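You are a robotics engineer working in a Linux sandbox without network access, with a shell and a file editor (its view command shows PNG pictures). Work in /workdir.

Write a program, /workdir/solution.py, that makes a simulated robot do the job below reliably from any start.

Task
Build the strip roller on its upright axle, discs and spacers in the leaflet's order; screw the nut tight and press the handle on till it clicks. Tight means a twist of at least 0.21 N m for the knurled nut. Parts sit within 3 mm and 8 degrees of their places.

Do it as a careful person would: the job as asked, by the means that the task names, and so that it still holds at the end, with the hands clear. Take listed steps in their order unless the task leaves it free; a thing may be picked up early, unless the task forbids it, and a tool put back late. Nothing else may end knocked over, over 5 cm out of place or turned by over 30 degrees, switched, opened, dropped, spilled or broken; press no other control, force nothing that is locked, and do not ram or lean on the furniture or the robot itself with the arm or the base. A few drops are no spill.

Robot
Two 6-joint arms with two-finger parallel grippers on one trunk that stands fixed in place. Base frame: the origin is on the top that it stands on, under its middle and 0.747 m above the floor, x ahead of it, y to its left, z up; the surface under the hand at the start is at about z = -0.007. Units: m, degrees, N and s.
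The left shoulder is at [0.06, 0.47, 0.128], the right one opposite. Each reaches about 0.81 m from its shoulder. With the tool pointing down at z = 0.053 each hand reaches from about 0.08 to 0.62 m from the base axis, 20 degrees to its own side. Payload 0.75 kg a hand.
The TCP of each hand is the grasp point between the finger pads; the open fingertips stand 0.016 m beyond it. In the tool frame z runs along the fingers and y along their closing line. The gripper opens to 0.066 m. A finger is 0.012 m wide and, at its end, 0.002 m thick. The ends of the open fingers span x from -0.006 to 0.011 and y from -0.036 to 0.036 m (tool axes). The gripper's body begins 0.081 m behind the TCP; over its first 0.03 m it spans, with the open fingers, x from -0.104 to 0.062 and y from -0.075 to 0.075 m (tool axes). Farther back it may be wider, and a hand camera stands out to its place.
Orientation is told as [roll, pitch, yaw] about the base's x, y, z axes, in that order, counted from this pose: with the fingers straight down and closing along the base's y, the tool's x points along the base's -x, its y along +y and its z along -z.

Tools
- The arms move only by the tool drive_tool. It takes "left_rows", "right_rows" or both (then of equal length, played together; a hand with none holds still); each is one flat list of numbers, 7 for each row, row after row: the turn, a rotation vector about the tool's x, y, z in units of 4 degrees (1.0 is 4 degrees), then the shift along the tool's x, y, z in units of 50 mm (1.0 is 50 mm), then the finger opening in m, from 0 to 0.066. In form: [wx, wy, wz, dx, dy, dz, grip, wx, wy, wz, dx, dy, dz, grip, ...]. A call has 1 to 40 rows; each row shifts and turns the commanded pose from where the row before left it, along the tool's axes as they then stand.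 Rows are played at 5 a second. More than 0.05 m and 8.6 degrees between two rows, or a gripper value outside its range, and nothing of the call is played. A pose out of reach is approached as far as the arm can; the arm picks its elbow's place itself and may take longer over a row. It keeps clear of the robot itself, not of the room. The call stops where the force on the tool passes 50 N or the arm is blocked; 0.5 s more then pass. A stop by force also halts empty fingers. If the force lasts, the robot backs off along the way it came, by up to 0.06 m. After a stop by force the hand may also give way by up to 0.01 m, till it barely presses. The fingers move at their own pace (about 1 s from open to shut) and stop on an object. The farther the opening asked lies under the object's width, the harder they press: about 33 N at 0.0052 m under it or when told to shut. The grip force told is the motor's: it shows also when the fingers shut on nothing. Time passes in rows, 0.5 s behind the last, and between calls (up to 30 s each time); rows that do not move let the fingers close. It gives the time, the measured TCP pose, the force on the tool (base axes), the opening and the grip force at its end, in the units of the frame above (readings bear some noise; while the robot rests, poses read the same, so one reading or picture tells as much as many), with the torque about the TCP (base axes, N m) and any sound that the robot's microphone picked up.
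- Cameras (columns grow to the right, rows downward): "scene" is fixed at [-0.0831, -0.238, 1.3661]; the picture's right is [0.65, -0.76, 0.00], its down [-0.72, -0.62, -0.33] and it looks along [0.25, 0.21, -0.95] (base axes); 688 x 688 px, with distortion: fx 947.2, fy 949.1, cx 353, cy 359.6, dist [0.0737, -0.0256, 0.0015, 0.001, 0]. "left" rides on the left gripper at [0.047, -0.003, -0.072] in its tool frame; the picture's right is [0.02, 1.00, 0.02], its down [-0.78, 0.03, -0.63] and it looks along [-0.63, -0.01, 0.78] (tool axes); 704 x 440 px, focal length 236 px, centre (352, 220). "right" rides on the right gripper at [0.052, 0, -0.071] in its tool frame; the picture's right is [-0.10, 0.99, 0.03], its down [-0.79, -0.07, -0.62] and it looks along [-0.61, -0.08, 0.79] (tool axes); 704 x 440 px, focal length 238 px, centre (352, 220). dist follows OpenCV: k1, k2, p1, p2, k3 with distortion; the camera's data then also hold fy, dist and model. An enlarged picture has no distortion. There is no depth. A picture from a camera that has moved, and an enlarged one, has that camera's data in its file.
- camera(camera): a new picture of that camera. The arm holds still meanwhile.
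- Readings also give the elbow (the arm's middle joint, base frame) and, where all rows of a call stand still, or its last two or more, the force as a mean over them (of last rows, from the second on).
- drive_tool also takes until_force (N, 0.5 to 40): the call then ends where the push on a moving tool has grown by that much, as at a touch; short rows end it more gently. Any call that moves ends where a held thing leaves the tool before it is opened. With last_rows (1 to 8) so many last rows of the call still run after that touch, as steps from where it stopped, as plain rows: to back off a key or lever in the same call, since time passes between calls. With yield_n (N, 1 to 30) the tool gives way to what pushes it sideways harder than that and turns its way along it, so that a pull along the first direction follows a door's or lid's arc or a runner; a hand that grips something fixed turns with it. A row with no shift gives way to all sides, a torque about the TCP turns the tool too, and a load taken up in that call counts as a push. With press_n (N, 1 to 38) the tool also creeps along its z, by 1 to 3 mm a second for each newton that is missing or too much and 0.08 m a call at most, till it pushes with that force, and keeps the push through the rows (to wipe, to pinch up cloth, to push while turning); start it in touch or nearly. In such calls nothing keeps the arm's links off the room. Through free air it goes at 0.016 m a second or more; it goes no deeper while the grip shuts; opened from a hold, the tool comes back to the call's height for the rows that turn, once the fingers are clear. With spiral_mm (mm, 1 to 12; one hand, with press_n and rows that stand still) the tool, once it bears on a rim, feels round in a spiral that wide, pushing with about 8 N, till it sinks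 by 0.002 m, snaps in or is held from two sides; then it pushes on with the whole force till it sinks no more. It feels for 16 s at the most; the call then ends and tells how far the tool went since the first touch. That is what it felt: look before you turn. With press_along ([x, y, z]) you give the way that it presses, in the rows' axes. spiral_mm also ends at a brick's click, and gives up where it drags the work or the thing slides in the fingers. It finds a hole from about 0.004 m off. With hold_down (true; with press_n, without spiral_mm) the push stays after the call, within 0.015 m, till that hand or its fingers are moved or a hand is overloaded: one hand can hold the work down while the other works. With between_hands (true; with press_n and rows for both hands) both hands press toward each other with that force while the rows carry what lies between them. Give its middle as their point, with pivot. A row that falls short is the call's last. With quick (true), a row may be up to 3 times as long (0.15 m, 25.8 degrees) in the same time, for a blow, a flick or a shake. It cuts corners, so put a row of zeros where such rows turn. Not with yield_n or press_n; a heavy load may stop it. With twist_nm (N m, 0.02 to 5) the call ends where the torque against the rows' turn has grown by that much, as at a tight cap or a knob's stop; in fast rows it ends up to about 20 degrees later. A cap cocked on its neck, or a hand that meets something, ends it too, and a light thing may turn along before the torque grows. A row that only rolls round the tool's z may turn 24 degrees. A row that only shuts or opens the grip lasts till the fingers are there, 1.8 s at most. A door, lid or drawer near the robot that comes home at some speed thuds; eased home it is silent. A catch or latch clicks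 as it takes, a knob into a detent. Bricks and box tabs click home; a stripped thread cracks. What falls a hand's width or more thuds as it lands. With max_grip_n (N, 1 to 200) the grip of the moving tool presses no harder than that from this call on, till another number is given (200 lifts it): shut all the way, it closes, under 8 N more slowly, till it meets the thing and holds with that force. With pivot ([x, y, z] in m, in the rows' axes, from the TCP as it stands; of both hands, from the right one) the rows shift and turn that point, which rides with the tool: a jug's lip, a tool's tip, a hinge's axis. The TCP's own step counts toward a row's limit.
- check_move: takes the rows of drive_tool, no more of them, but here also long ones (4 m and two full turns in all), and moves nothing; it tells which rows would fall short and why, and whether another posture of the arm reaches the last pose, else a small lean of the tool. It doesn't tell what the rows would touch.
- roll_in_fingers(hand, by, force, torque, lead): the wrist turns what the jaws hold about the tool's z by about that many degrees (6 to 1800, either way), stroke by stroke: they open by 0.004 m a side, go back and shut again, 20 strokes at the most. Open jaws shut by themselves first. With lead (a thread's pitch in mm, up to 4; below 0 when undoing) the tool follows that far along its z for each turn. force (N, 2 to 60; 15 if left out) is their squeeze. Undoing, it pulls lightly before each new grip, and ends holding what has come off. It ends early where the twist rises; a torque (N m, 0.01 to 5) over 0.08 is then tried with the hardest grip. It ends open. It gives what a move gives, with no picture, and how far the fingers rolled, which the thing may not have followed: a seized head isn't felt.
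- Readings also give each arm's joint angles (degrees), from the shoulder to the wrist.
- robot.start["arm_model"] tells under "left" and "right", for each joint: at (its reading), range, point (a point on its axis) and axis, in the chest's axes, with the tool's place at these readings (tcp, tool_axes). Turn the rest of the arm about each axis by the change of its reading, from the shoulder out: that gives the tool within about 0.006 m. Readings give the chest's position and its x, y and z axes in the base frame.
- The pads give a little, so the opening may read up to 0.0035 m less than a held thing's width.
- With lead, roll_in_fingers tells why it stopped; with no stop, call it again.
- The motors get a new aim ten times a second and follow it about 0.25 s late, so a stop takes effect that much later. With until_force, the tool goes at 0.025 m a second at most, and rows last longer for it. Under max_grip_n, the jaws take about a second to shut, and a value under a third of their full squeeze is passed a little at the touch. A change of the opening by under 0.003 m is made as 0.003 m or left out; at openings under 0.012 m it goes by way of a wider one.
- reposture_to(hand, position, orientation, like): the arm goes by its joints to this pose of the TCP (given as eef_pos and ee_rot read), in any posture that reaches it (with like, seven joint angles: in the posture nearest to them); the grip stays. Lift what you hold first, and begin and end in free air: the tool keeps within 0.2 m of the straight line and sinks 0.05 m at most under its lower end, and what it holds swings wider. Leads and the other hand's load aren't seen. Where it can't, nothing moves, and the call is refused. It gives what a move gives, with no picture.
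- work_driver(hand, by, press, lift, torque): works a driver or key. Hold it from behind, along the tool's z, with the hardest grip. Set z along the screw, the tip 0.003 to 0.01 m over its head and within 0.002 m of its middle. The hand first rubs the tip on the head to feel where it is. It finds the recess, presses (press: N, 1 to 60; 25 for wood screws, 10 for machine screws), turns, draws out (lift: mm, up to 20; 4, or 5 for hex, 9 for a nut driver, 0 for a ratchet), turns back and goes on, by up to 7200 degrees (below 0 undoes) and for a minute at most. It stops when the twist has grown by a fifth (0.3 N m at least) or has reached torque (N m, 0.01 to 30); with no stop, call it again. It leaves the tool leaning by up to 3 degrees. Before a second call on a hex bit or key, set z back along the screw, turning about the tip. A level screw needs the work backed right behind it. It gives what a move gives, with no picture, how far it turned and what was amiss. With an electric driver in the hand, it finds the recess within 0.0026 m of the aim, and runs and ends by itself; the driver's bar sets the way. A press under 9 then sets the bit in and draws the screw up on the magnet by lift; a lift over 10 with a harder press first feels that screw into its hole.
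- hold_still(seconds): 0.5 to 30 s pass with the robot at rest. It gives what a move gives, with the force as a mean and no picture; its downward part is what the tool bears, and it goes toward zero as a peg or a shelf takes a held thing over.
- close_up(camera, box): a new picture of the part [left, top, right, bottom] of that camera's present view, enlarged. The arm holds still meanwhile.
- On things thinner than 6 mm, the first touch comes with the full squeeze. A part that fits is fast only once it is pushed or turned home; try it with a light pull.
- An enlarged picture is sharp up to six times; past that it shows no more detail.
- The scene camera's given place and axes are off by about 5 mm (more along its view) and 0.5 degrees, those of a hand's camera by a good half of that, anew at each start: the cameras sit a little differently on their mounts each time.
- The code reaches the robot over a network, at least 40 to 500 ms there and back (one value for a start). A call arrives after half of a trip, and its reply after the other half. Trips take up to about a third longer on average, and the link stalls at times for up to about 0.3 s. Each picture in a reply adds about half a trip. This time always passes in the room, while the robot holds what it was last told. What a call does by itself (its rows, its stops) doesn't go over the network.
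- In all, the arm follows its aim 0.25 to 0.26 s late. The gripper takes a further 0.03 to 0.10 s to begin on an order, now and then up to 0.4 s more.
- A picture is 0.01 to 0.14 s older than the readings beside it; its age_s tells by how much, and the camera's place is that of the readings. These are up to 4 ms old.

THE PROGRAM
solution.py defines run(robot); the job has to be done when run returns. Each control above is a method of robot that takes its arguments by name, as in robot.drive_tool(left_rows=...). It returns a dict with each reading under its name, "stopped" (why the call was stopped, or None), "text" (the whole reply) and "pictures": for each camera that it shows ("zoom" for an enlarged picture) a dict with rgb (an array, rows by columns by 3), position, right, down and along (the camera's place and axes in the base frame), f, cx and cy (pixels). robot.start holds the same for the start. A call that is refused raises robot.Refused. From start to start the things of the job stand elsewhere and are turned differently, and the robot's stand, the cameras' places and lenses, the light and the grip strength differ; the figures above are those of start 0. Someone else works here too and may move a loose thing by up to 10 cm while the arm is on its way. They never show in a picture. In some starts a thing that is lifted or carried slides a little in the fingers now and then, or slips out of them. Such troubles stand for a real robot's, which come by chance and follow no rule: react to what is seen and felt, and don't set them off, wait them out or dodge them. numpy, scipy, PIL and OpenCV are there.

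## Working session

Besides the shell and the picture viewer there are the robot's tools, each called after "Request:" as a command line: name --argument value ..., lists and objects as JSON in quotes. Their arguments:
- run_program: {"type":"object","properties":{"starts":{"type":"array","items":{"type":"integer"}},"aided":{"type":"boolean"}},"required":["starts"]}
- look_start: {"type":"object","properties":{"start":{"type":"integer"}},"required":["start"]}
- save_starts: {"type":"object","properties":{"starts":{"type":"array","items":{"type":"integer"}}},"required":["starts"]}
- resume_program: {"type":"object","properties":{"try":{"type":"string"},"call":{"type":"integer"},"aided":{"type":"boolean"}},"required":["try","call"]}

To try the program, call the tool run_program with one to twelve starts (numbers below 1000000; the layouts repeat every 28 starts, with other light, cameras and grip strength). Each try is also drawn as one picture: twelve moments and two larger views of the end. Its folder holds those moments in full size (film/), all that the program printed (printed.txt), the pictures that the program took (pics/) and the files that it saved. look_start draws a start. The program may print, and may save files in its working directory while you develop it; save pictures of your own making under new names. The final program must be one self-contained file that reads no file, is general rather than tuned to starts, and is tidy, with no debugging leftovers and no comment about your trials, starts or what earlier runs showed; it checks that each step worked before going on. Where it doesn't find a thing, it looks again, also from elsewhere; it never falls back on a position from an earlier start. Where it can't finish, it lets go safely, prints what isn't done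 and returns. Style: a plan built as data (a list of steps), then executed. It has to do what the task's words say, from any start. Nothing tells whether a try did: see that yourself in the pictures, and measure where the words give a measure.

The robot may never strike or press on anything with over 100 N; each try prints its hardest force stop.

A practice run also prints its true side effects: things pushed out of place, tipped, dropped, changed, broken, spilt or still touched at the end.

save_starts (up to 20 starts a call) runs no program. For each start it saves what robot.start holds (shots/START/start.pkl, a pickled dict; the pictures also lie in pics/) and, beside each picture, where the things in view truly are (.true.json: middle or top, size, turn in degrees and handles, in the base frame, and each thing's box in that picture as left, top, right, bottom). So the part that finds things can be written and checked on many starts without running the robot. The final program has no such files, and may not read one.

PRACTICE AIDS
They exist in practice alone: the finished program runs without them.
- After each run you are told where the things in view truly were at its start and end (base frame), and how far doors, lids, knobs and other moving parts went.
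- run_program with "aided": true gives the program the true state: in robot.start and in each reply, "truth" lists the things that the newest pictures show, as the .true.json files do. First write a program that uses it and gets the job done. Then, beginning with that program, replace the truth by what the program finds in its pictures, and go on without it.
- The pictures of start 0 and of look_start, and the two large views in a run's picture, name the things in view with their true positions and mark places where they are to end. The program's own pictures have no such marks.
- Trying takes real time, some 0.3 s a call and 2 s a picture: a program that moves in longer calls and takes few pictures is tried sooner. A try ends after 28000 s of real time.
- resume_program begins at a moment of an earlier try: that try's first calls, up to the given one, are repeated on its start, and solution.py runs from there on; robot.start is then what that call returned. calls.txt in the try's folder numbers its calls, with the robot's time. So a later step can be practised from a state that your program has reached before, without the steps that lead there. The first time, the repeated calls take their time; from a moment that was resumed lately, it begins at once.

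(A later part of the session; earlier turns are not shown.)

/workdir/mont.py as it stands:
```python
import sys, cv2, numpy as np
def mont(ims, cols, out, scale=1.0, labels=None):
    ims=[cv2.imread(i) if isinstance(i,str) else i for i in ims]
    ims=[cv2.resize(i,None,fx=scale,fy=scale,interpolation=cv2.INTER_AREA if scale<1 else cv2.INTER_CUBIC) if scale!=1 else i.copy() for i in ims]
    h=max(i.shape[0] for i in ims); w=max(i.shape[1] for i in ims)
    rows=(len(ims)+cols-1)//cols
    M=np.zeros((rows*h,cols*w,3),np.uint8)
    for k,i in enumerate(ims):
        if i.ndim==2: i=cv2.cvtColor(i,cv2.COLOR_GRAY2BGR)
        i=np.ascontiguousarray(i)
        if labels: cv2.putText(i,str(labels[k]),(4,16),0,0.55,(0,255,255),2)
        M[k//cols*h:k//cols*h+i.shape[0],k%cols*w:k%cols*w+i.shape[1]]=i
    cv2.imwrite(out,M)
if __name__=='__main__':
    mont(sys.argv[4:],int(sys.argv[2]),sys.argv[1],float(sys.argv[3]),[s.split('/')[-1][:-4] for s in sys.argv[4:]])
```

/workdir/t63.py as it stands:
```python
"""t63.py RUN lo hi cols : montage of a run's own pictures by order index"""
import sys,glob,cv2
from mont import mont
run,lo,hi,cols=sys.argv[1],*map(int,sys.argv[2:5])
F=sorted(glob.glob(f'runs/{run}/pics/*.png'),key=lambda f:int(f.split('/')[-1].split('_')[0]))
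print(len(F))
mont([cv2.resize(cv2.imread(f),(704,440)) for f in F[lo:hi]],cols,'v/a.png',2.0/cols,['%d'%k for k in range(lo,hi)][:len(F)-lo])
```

```bash
cd /workdir && ls src; cat src/p8*.py
```

```text
p1_kinematics.py
p2_vision.py
p3_map.py
p4_room.py
p5_motion.py
p6_job.py
p7_handling.py
p8_assembly.py


# ----------------------------------------------------------------------------- the job

THREAD_PITCH = 0.0012
STROKE_STEP = 4 * DEG
RUNNING_GRIP = 16
SNUG_TWIST = 0.13
LEAST_TWIST, AMPLE_TWIST, MOST_TWIST = 0.23, 0.32, 0.38
PRESS_FORCES = (8, 14, 20, 25, 30, 34, 38, 41)
SLACK = {"nut": 0.025, "handle": 0.018}  # how far over their seats these may stand before they are fastened


class Assembly(Handling):
    """The steps of the job. Each raises Trouble unless it has worked, and can then be tried again."""

    def __init__(self, robot):
        super().__init__(robot)
        self.misses = 0

    # Fetching a part

    def axle_target(self, kind):
        """The places that a part has to reach at the axle, and the axes that it may have there."""
        axle = self.axle
        lowest = max(-0.045, axle.levels[-1] + 0.01 - axle.length)
        places = axle.tip + self.half_height(kind) * Z + np.vstack([circle(0.02, 0.025, 4), lowest * Z])
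        return places, axle.axes @ about(2, QUARTERS if SHAPES[kind].square else ALL_ROUND)

    def find_bore(self, part):
        """Whether the handle's ends show which has the bore; its axes are turned to have that as their lower end."""
        for end in (-1, 1, -1, 1):
            out = end * part.R[:, 2]
            hand = self.go_to_see(self.hands, part.p + self.half_height(part.kind) * out, 0.14,
                                  lambda sight, _: np.where(sight @ out < -0.45, -sight @ (out + Z), -np.inf))
            if hand:
                view = self.check_place(hand, part)
                face = part.p + end * self.half_height(part.kind) * part.R[:, 2]
                darkness = bore_darkness(view, self.map.scale, face, part.R)
                say('bore', end, darkness)  #DBG
                if not 0.1 < darkness < 0.25:
                    part.R = part.R if (darkness > 0.1) == (end < 0) else part.R @ FLIP
                    return True
        return False

    def fetch(self, kind):
        """Gives a hand that holds a part of this kind so that it can put it on the axle."""
        target, hand = self.axle_target(kind), self.active
        if hand and hand.load:
            self.check_load(hand)
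            if self.best_turn(hand, hand.load, target, self.obstacles())[1] > 0 and self.misses % 4 < 3:
                return hand
            self.misses += 1
            self.set_down(hand, self.free_spots(kind))
        if not self.map.loose(kind):
            self.search(kind)
        if kind == "handle" and not self.find_bore(self.map.loose(kind)[0]):
            self.move_aside(self.map.loose(kind), HOPELESS)
            raise Trouble("the handle's bore was not to be seen")
        grasp = self.best_grasp(self.map.loose(kind), target)
        if grasp.merit < 3 * LEAST_MERIT:
            self.move_aside(self.map.loose(kind), max(grasp.merit + LEAST_MERIT, HOPELESS))
            grasp = self.best_grasp(self.map.loose(kind), target)
        if grasp.merit < HOPELESS:
            raise Trouble(f"no hand can take a {kind} to the axle")
        self.pick(grasp)
        return grasp.hand

    def move_aside(self, parts, least):
        """Moves one of some like parts to where it is easier to take to the axle, if that gains more than least."""
        kind, best = parts[0].kind, None
        rings = [part for part in parts if part.upright and not part.on_peg and not SHAPES[kind].square]
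        if rings and self.room_to_take(parts) < 2 * LEAST_MERIT:
            self.draw_clear(rings[0])
        for spot in self.free_spots(kind):
            onward = self.best_grasp([spot], self.axle_target(kind)).merit
            if onward > least:
                grasp = self.best_grasp(parts, self.table_target(spot))
                merit = min(onward, grasp.merit + 0.1 * onward)
                if merit > least:
                    best, least = (grasp, spot), merit
            if least > 5 * LEAST_MERIT:
                break
        if best:
            self.pick(best[0])
            self.set_down(best[0].hand, itertools.chain([best[1]], self.free_spots(kind)))

    def hemmed_in(self, part):
        """Whether a part will be hard to take once the axle is full."""
        stack, self.axle.stack = self.axle.stack, ["disc"] * int(SHAFT_LENGTH / SHAPES["disc"].height)
        merit = self.room_to_take([part])
        self.axle.stack = stack
        return merit < 3 * LEAST_MERIT

    def count(self, _parts):
        """Searches for any part of the kit that the look over the table has missed."""
        for kind, number in KIT.items():
            while len(self.map.loose(kind)) < number:
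                self.search(kind)
                self.note_fixtures()

    def make_room_around(self, _axle):
        """Moves the parts away that the growing stack would shut in."""
        self.empty_hands()
        self.find_lost()
        for part in sorted(self.map.loose(), key=lambda part: -norm(part.p - self.axle.stand)):
            if not part.on_peg and norm(part.p - self.axle.stand) < 0.12 and self.hemmed_in(part):
                self.move_aside([part], HOPELESS)

    # Putting it on the axle

    def on_axle(self, hand, height, turn):
        """The tool's pose with its part on the axle's line, the part's lower face that far over the tip."""
        up = self.axle.up
        middle = self.axle.tip + np.multiply.outer(height + self.half_height(hand.load.kind), up)
        return hand.load.tool_pose(middle, swing(turn[:, 2], up) @ turn)

    def viewpoint(self, hand, p, R, side):
        """Joint angles to one side of a pose over the axle, at which the camera sees the axle's thread."""
        level = np.array([side * R[:, 1], np.cross(R[:, 1], Z), Z])
        offsets = box_points([0.01, -0.06, -0.06], [0.06, 0.04, 0.02], 0.01)
        places = p + offsets @ level
        q, thread = hand.inverse(places, R), self.axle.tip - np.outer([0.003, 0.012, 0.022], Z)
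        good = hand.has_in_view((thread - places[:, None]) @ R).all(axis=1)
        good &= self.obstacles().clearance(hand, q) > 0.018
        return q[good][np.argsort(norm((offsets[good] - 0.038 * X) * [2, 1, 1]))[:1]]

    def line_up(self, hand):
        """Looks at the axle from two sides, and brings the held part right over its tip."""
        axle = self.axle
        turn = self.best_turn(hand, hand.load, self.axle_target(hand.load.kind), self.obstacles())[0]
        views = []
        for side in (1, -1):
            for q in self.viewpoint(hand, *self.on_axle(hand, 0.025, turn), side):
                self.travel(hand, q, CLOSE_BY if views else FAR_ROUND)
                views += [hand.look(around(axle.tip - 0.02 * Z, 0.035))] + ([] if axle.stack else [hand.look()])
        before = axle.tip  #DBG
        reaches = [0.004] if axle.stack else [0.004, 0.008, 0.014]
        found = bool(views) and any(axle.fit(views, reach) > 0.5 for reach in reaches)
        for view in views: snap('axle', view, foot=axle.foot, tip=axle.tip)  #DBG
        say('  axle', found, len(views), (axle.tip - before) * 1e3, axle.tip * 1e3, axle.up[:2] / DEG)  #DBG
        if not found and not axle.stack:
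            raise Trouble("the axle's tip is not to be seen")
        self.travel(hand, hand.inverse(*self.on_axle(hand, 0.018, turn)), CLOSE_BY)
        self.check_load(hand)
        return turn

    def thread(self, hand, turn):
        """Lowers the held part over the tip, and on as far as the hand can go with it."""
        axle, load = self.axle, hand.load
        aside = 0.0015 * heading(2.4 * self.misses) * (self.misses > 1)
        (above, below), R = self.on_axle(hand, np.array([0.004, -0.012]), turn)
        hand.settle(above + aside, R, [0.0007, 0.0007, 0.002])
        hand.heard_click = False
        hand.move(below + aside, R, speed=0.1, touching=True)
        say('  lower', (hand.pose[0] - below) * 1e3, hand.force, hand.lead / DEG)  #DBG
        self.check_load(hand)
        p, R = load.part_pose(*hand.pose)
        mouth = p - self.half_height(load.kind) * R[:, 2] - axle.tip
        if mouth[2] > -0.005 or norm(mouth[:2]) > 0.005 or angle_between(R[:, 2], axle.up) > 15 * DEG:
            self.misses += 1
            raise Trouble(f"the {load.kind} did not go over the axle's tip")
        heights = np.linspace(-0.012, axle.levels[-1] + 0.001 - axle.length, 60)
        path = hand.inverse(*self.on_axle(hand, heights, turn))
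        room = Obstacles(axle.tip[None], -1.0).clearance(hand, path, fine=True, width=OPEN)
        room = np.minimum(room, self.obstacles(axle=False).clearance(hand, path, fine=True))
        p, R = hand.forward(path[np.sum(np.minimum.accumulate(room[1:]) > 0.012)])
        for _ in range(3):
            if not hand.move(p, R, speed=0.2, touching=True, until_force=18):
                break
        say('  lower', (axle.tip - load.part_pose(p, R)[0])[2] * 1e3, (hand.pose[0] - p) * 1e3, hand.force, hand.lead / DEG)  #DBG

    def way_out(self, hand, p, R):
        """The place to which open fingers can draw back in a straight line from around the axle."""
        back = -unit((R[:, 2] - 0.2 * R[:, 0]) * [1, 1, 0])
        places = p + np.array([[0.06, 0.01], [0.045, 0.005], [0.015, 0.05], [-0.055, 0.01], [0, 0.012]]) @ [back, Z]
        q = hand.inverse(np.linspace(p, places, 4)[1:], R)
        room = self.obstacles(axle=False).clearance(hand, q).min(axis=0)
        return places[np.argmax(np.minimum(room, 0.012))]

    def back_off(self, hand, kind):
        """Opens the fingers and takes them away from the axle."""
        hand.load = None
        hand.relax()
        hand.grip(self.opening_for(kind))
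        hand.move(self.way_out(hand, *hand.pose), hand.pose[1])

    def sight_on_axle(self, hand, kind, seat, slack=0.0):
        """How far over a given seat a hand's camera sees a part on the axle, or None if it sees none."""
        axle, shape = self.axle, SHAPES[kind]
        seat = seat + self.half_height(kind) * axle.up
        view = hand.look(around(seat + slack / 2 * Z, np.hypot(shape.radius, shape.height / 2) + 0.008 + slack / 2))
        places = seat + box_points(-0.002 * Z, (0.002 + slack) * Z, 0.002)
        turns = axle.axes @ about(2, np.arange(-40, 50, 10) * DEG if shape.square else [0])
        poses = [seek_part([view], kind, axle.scale, place[None], turns)[0] for place in places]
        freedom = np.diag([0.001, 0.001, 0.002]), [0.1 * Z] * shape.square
        p, _, support = fit_closely([view], kind, axle.scale, poses, *freedom)
        R = _  #DBG
        snap('seat', view, kind=kind, p=p, R=R, scale=axle.scale, seat=seat); say('  seat', (p - seat) * 1e3, support, rotvec(R @ axle.axes.T)[2] / DEG)  #DBG
        *aside, rise = p - seat
        return rise if support > 0.55 and norm(aside) < 0.005 and -0.0035 < rise < 0.0035 + slack else None

    def take_note_of(self, kind, hand=None):
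        """Whether the next part has come to rest on the axle; if so, it is counted in."""
        axle, slack = self.axle, SLACK.get(kind, 0.0)
        for _ in range(3):
            hand = hand or self.go_to_see(self.hands, axle.top + self.half_height(kind) * Z, 0.15,
                                          lambda sight, _: -np.abs(sight[:, 2] + 0.45), 0.045)
            rise = self.sight_on_axle(hand, kind, axle.top, slack) if hand else None
            if rise is not None:
                correction = axle.gap + (0.0 if slack else 0.4 * rise)
                axle.foot, axle.tip = axle.foot + correction * Z, axle.tip + correction * Z
                axle.stack.append(kind)
                axle.gap, self.misses, self.tried = rise if slack else 0.0, 0, []
                return True
            hand = None
        return False

    def comb_axle(self, kind):
        """Runs the fingers down both sides of the thread, in case a part hangs askew on it."""
        axle, obstacles, width = self.axle, self.obstacles(axle=False), 0.018
        lowest = max(-0.045, axle.levels[-1] + 2 * self.half_height(kind) + 0.012 - axle.length)
        R = attitude(ALL_ROUND, BEST_LEAN)
        p = axle.tip + np.outer([max(lowest, 0) + 0.04, lowest], axle.up)[:, None] - R @ (TIP + 0.003 * X)
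        merits = np.array([merit_of(hand, hand.inverse(p, R), obstacles, width) for hand in self.hands])
        hand, k = self.hands[merits.max(axis=1).argmax()], merits.max(axis=0).argmax()
        hand.opening = width
        self.travel(hand, hand.inverse(p[0, k], R[k]))
        hand.settle(p[0, k], R[k], [0.001, 0.001, 0.003])
        hand.move(p[1, k], R[k], speed=0.1, touching=True, until_force=15)
        hand.move(p[0, k], R[k], speed=0.2)

    def slide_on(self, kind):
        if any(lost == kind and norm((p - self.axle.tip)[:2]) < 0.04 for lost, p in self.lost[-1:]):
            for combed in (False, True):
                if self.take_note_of(kind):
                    self.lost.pop()
                    return
                if not combed:
                    self.comb_axle(kind)
        self.find_lost()
        hand = self.fetch(kind)
        self.thread(hand, self.line_up(hand))
        self.lost.append((kind, self.axle.tip))
        self.back_off(hand, kind)
        if not self.take_note_of(kind, hand):
            raise Trouble(f"the {kind} is not to be seen on its seat")
        self.lost.pop()

    # Fastening

    def stroke_poses(self, yaws, lean):
        """The tool's poses as it follows the nut from one heading through the others."""
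        nut = Part("nut", self.axle.top + (0.0015 - self.half_height("nut")) * Z)
        p, R = self.grasp_pose(nut, yaws, lean)
        return p + np.outer((yaws - yaws[0]) / (2 * np.pi) * THREAD_PITCH, Z), R

    def widest_stroke(self):
        """The hand, headings and lean with which the nut can be turned farthest in one go."""
        obstacles, strokes = self.obstacles(axle=False), []
        for hand, lean in itertools.product(self.hands, LEANS[LEANS >= 0]):
            yaws = bearing_of(self.axle.tip - hand.shoulder) + np.arange(160 * DEG, -161 * DEG, -STROKE_STEP)
            q = hand.inverse(*self.stroke_poses(yaws, lean))
            runs, count = ndimage.label((obstacles.clearance(hand, q) > 0.015) & (q[:, 2] > 45 * DEG))
            strokes += [(hand, yaws[runs == k + 1], lean) for k in range(count)]
        if not any(len(stroke[1]) > 5 for stroke in strokes):
            raise Trouble("no hand has room to turn the nut")
        return max(strokes, key=lambda stroke: len(stroke[1]))

    def strokes(self, kind, count, short=False):
        """Sets the open fingers around the nut time after time; yields the hand and a clockwise stroke."""
        axle = self.axle
        hand, yaws, lean = self.widest_stroke()
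        say('strokes', hand.name, yaws[[0, -1]] / DEG, lean / DEG)  #DBG
        p, R = self.stroke_poses(yaws, lean)
        hand.opening, middle = self.opening_for(kind), len(yaws) // 2
        self.travel(hand, hand.inverse(self.way_out(hand, p[middle], R[middle]), R[middle]))
        self.descend(hand, p[middle], R[middle])
        yaws = yaws[middle - 2:middle + 11] if short else yaws
        for _ in range(count):
            path = hand.inverse(*self.stroke_poses(yaws, lean))
            hand.follow(path[norm(path - hand.q).argmin()::-1], speed=1.3)
            rise = self.sight_on_axle(hand, kind, axle.top - 2 * self.half_height(kind) * axle.up)
            axle.gap += -THREAD_PITCH * np.ptp(yaws) / (2 * np.pi) if rise is None else rise
            p, R = self.stroke_poses(yaws, lean)
            hand.settle(p[0], R[0], [0.002, 0.002, 0.0015])
            yield hand, hand.inverse(p, R)
            hand.grip(self.opening_for(kind))

    def screw_down(self, kind):
        """Runs the nut down its thread with a light grip, till it is snug or sinks no more."""
        gaps = []
        for hand, path in self.strokes(kind, 30):
            gaps += [self.axle.gap] * len(path)
            a_turn = int(2 * np.pi / STROKE_STEP)
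            if len(gaps) > a_turn + len(path) and gaps[-1] > gaps[-a_turn - len(path)] - THREAD_PITCH / 3:
                break
            hand.grip(0.0, RUNNING_GRIP)
            stop = {"twist_nm": SNUG_TWIST} if self.axle.gap < 0.0025 else {}
            if hand.follow(path, speed=1.3, touching=True, **stop):
                break
            say('stroke', self.axle.gap * 1e3, hand.width * 1e3, (hand.pose[0] - hand.forward(path[-1])[0]) * 1e3, hand.force, hand.torque * 100, tru(self.robot, 'nut'))  #DBG
        self.back_off(hand, kind)
        if self.axle.gap > 0.0045:
            raise Trouble(f"the {kind} has not run down its thread")

    def twists(self, hand, path):
        """Makes a stroke step by step, and yields the twist about the axle that is read after each."""
        for q in path[1:]:
            hand.follow([q], touching=True)
            yield (hand.torque + np.cross(hand.pose[0] - self.axle.top, hand.force)) @ self.axle.up

    def tighten(self, kind):
        """Turns the nut with a firm grip till it has held against an ample twist in two strokes."""
        strokes = self.strokes(kind, 16, short=True)
        friction, held = np.median(list(self.twists(*next(strokes)))), [0.0]
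        for hand, path in strokes:
            hand.grip(0.0)
            twists = np.zeros(0)
            for twist in self.twists(hand, path):
                twists = np.append(twists, twist - friction)
                if twists[-1] > MOST_TWIST or np.sum(twists > SNUG_TWIST) > 6:  # by then the pads are slipping
                    break
            say('tight', friction * 100, twists * 100, hand.width * 1e3, hand.force, tru(self.robot, 'nut'))  #DBG
            held = sorted(held + [twists.max()])
            if held[-2] > AMPLE_TWIST:
                break
        self.back_off(hand, kind)
        if held[-2] < LEAST_TWIST:
            raise Trouble(f"the {kind} does not get tight")

    def press_pose(self):
        """The hand and pose that put the shut fingertips on the handle, in the arm's stiffest plane."""
        obstacles, choices = self.obstacles(axle=False), []
        for hand, lean in itertools.product(self.hands, np.arange(10, 66, 5) * DEG):
            R = attitude(bearing_of(self.axle.top - hand.shoulder), lean)
            p = self.axle.top - R @ (TIP + 0.007 * X)
            merit = merit_of(hand, hand.inverse(p + np.outer([0, 0.035], Z), R), obstacles, 0.0)
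            choices.append((merit - 0.005 * abs(lean - BEST_LEAN), hand, p, R))
        return max(choices, key=lambda choice: choice[0])[1:]

    def press_home(self, kind):
        """Presses on the handle harder and harder till it clicks."""
        if any(hand.heard_click for hand in self.hands) and self.axle.gap < 0.003:
            return
        hand, p, R = self.press_pose()
        hand.opening, hand.heard_click = 0.0, False
        self.travel(hand, hand.inverse(p + 0.035 * Z, R))
        hand.settle(p + 0.006 * Z, R, [0.001, 0.001, 0.002])
        hand.move(p - 0.004 * Z, R, speed=0.1, touching=True)
        say('press', hand.name, hand.q / DEG, (hand.pose[0] - p) * 1e3, hand.force)  #DBG
        extra = np.zeros(3)
        for force in PRESS_FORCES:
            drift = hand.pose[0] - p
            slid_off = norm(drift[:2]) > 0.009 or -drift[2] > self.axle.gap + 0.008
            if hand.heard_click or slid_off or norm(hand.force) > 44:
                break
            hand.push(p + drift[2] * Z, R, extra - force * Z)
            extra += 0.4 * np.clip(hand.force - force * Z, -6, 6)
            say('push', force, (hand.pose[0] - p) * 1e3, rotvec(hand.pose[1] @ R.T) / DEG, hand.force, hand.lead / DEG)  #DBG
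        hand.relax()
        hand.move(p + 0.035 * Z, R)
        if not hand.heard_click:
            raise Trouble(f"the {kind} did not click")

    # Getting out of trouble

    def recover(self):
        """Takes the working hand out into free air."""
        hand = self.active
        if hand is None:
            return
        hand.relax()
        hand.grip(hand.opening)
        p, R = hand.pose
        at_axle = norm((p - self.axle.tip)[:2]) < 0.03
        if not self.feel_load(hand):
            if at_axle:
                self.back_off(hand, "disc")
            elif p[2] < self.map.table + 0.05:
                hand.move(p + 0.04 * Z, R)
        elif at_axle:
            hand.move(*self.on_axle(hand, 0.025, hand.load.part_pose(p, R)[1]), speed=0.2)

    def put_away(self, _hands):
        self.empty_hands()
        self.park()


# ----------------------------------------------------------------------------- the plan

ATTEMPTS = 8


@dataclass(frozen=True)
class Step:
    action: str
    kind: str

    def __str__(self):
        return f"{self.action.replace('_', ' ')} {self.kind}"


def make_plan(spacers):
    rings = ["collar", "disc"] + [kind for spacer in spacers for kind in (spacer, "disc")] + ["collar"]
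    return [Step("count", "parts"), Step("make_room_around", "axle"),
            *(Step("slide_on", kind) for kind in rings),
            Step("slide_on", "nut"), Step("screw_down", "nut"), Step("tighten", "nut"),
            Step("slide_on", "handle"), Step("press_home", "handle")]


def execute(job, plan, troubles):
    """Carries the steps out in their order; gives those that are left."""
    for done, step in enumerate(plan):
        for _ in range(ATTEMPTS):
            try:
                getattr(job, step.action)(step.kind)
                break
            except troubles as trouble:
                print(f"{step}: {trouble}")
                oops(job)  #DBG
                with contextlib.suppress(*troubles):
                    job.recover()
        else:
            return plan[done:]
        save(job, 't%d' % (21 - len(plan) + done + (step.kind == 'hands')))  #DBG
    return []


def run(robot):
    troubles = (Trouble, robot.Refused, ValueError, IndexError)  # the last two: a fit with nothing to go by
    for _ in range(2):
        job = Assembly(robot)
        try:
            job.survey()
            plan = make_plan(job.read_leaflet())
            break
        except troubles as trouble:
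            print(f"Looking the table over: {trouble}")
            oops(job)  #DBG
    else:
        print("Not done: the whole roller.")
        return
    left = execute(job, plan, troubles)
    left += execute(job, [Step("put_away", "hands")], troubles)
    print("Not done: " + ", ".join(map(str, left)) if left else "The strip roller is built.")
```

```bash
cd /workdir && export OMP_NUM_THREADS=1; N=$(ls runs/031_start114/pics/*.png | wc -l); python t63.py 031_start114 $((N-16)) $N 4
```

```text
250
```

View /workdir/v/a.png

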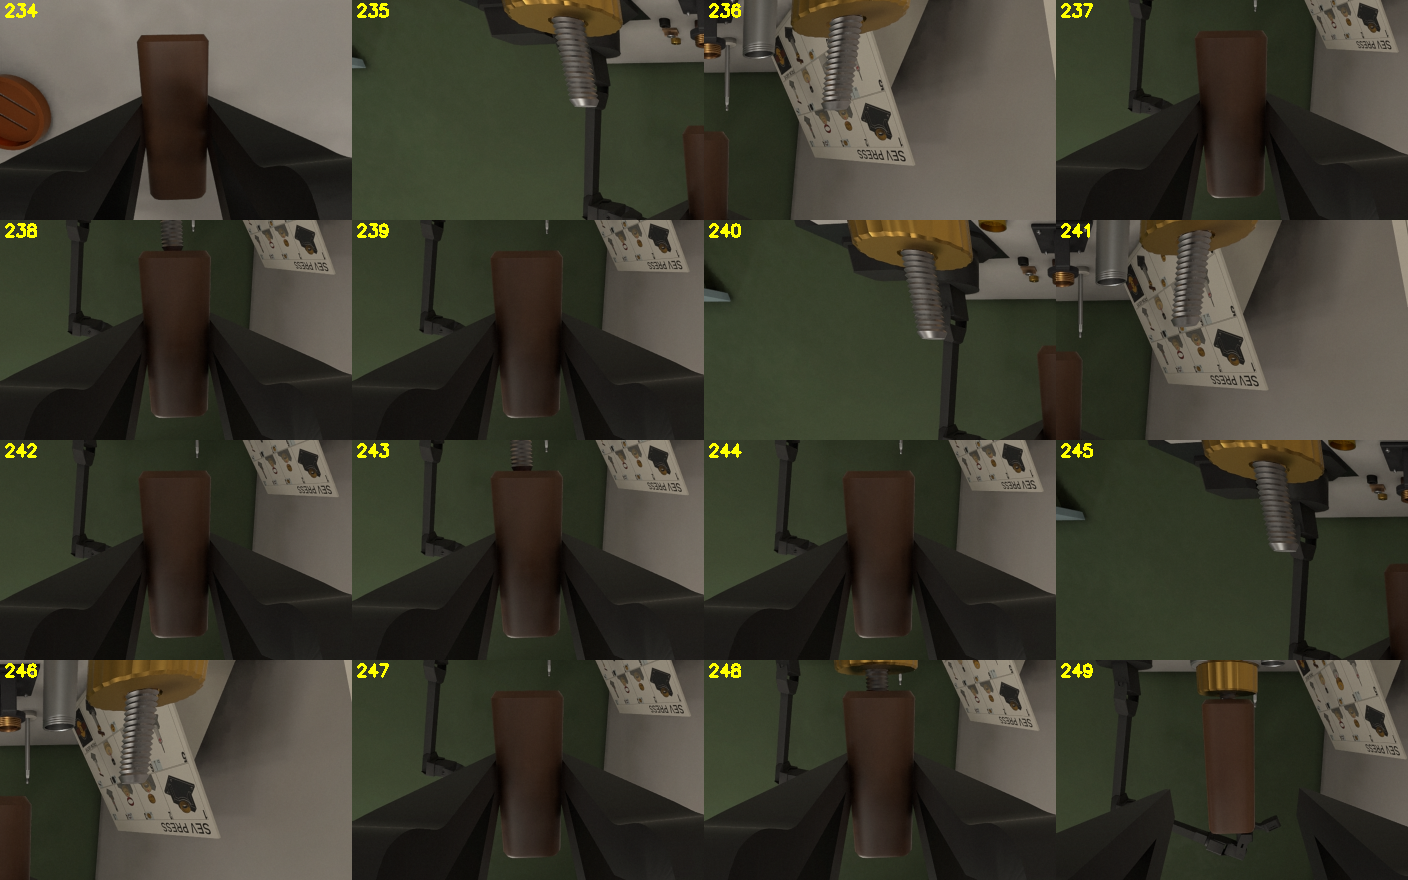

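```bash
cd /workdir && export OMP_NUM_THREADS=1; ls runs/031_start113/pics/*.png | wc -l; python - <<'E'
import glob
F=sorted(glob.glob('runs/031_start113/pics/*.png'),key=lambda f:int(f.split('/')[-1].split('_')[0]))
print(' '.join('%d:%s'%(k,f.split('/')[-1][:-4]) for k,f in enumerate(F)))
E
python t63.py 031_start113 112 160 8
```

```text
293
0:000_scene 1:000_left 2:000_right 3:006_zoom 4:007_zoom 5:008_zoom 6:009_zoom 7:010_zoom 8:011_zoom 9:012_zoom 10:013_zoom 11:014_zoom 12:016_left 13:018_left 14:021_left 15:023_left 16:025_left 17:028_left 18:030_left 19:032_left 20:035_left 21:037_left 22:039_left 23:042_left 24:044_left 25:046_left 26:049_left 27:051_left 28:054_left 29:056_left 30:059_left 31:061_right 32:063_right 33:065_right 34:068_right 35:070_right 36:072_right 37:074_right 38:077_right 39:079_right 40:082_right 41:084_right 42:086_right 43:089_right 44:091_right 45:093_right 46:096_right 47:098_right 48:101_right 49:103_right 50:106_left 51:110_left 52:111_zoom 53:114_left 54:116_left 55:117_zoom 56:121_left 57:124_left 58:125_zoom 59:129_left 60:132_left 61:133_zoom 62:135_left 63:137_left 64:138_zoom 65:141_left 66:144_left 67:145_zoom 68:148_right 69:152_right 70:153_zoom 71:157_right 72:161_right 73:162_zoom 74:164_right 75:166_right 76:167_zoom 77:170_right 78:172_right 79:173_zoom 80:176_right 81:178_right 82:179_zoom 83:181_right 84:184_right 85:185_zoom 86:189_zoom 87:194_zoom 88:199_zoom 89:201_zoom 90:202_left 91:204_zoom 92:205_left 93:207_zoom 94:212_zoom 95:217_zoom 96:219_zoom 97:225_zoom 98:230_zoom 99:232_zoom 100:234_zoom 101:236_zoom 102:240_zoom 103:245_zoom 104:248_zoom 105:253_zoom 106:258_zoom 107:259_zoom 108:260_zoom 109:261_zoom 110:262_zoom 111:263_zoom 112:264_zoom 113:265_zoom 114:266_zoom 115:268_zoom 116:270_zoom 117:273_zoom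 118:280_zoom 119:284_zoom 120:285_zoom 121:286_zoom 122:287_zoom 123:288_zoom 124:289_zoom 125:290_zoom 126:291_zoom 127:292_zoom 128:295_zoom 129:297_zoom 130:299_zoom 131:305_zoom 132:310_zoom 133:311_zoom 134:312_zoom 135:313_zoom 136:314_zoom 137:315_zoom 138:316_zoom 139:317_zoom 140:318_zoom 141:320_zoom 142:322_zoom 143:324_zoom 144:329_zoom 145:333_zoom 146:335_zoom 147:337_zoom 148:339_zoom 149:349_zoom 150:354_zoom 151:357_zoom 152:365_zoom 153:369_zoom 154:372_zoom 155:374_zoom 156:376_zoom 157:383_zoom 158:387_zoom 159:389_zoom 160:393_zoom 161:394_zoom 162:395_zoom 163:396_zoom 164:397_zoom 165:398_zoom 166:399_zoom 167:400_zoom 168:401_zoom 169:403_zoom 170:405_zoom 171:408_zoom 172:414_zoom 173:419_zoom 174:421_zoom 175:423_zoom 176:425_zoom 177:435_zoom 178:440_zoom 179:442_zoom 180:447_zoom 181:451_zoom 182:453_zoom 183:455_zoom 184:457_zoom 185:460_zoom 186:464_zoom 187:467_zoom 188:471_zoom 189:475_zoom 190:477_zoom 191:479_zoom 192:481_zoom 193:489_zoom 194:493_zoom 195:496_zoom 196:506_zoom 197:510_zoom 198:512_zoom 199:514_zoom 200:516_zoom 201:523_zoom 202:529_zoom 203:532_zoom 204:543_zoom 205:547_zoom 206:553_zoom 207:557_zoom 208:560_zoom 209:562_zoom 210:564_zoom 211:568_zoom 212:573_zoom 213:576_zoom 214:581_zoom 215:585_zoom 216:588_zoom 217:590_zoom 218:592_zoom 219:599_zoom 220:603_zoom 221:605_zoom 222:610_zoom 223:614_zoom 224:616_zoom 225:618_zoom 226:620_zoom 227:630_zoom 228:635_zoom 229:637_zoom 230:643_zoom 231:647_zoom 232:649_zoom 233:651_zoom 234:653_zoom 235:661_zoom 236:666_zoom 237:668_zoom 238:673_zoom 239:677_zoom 240:679_zoom 241:681_zoom 242:683_zoom 243:686_zoom 244:691_zoom 245:693_zoom 246:703_zoom 247:707_zoom 248:709_zoom 249:711_zoom 250:713_zoom 251:721_zoom 252:726_zoom 253:729_zoom 254:733_zoom 255:738_zoom 256:740_zoom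 257:742_zoom 258:744_zoom 259:751_zoom 260:756_zoom 261:759_zoom 262:764_zoom 263:768_zoom 264:770_zoom 265:772_zoom 266:774_zoom 267:785_zoom 268:789_zoom 269:802_zoom 270:808_zoom 271:814_zoom 272:820_zoom 273:825_zoom 274:830_zoom 275:835_zoom 276:841_zoom 277:847_zoom 278:853_zoom 279:859_zoom 280:866_zoom 281:884_zoom 282:900_zoom 283:908_zoom 284:921_zoom 285:923_zoom 286:928_zoom 287:932_zoom 288:935_zoom 289:937_zoom 290:939_zoom 291:944_zoom 292:949_zoom
293
```

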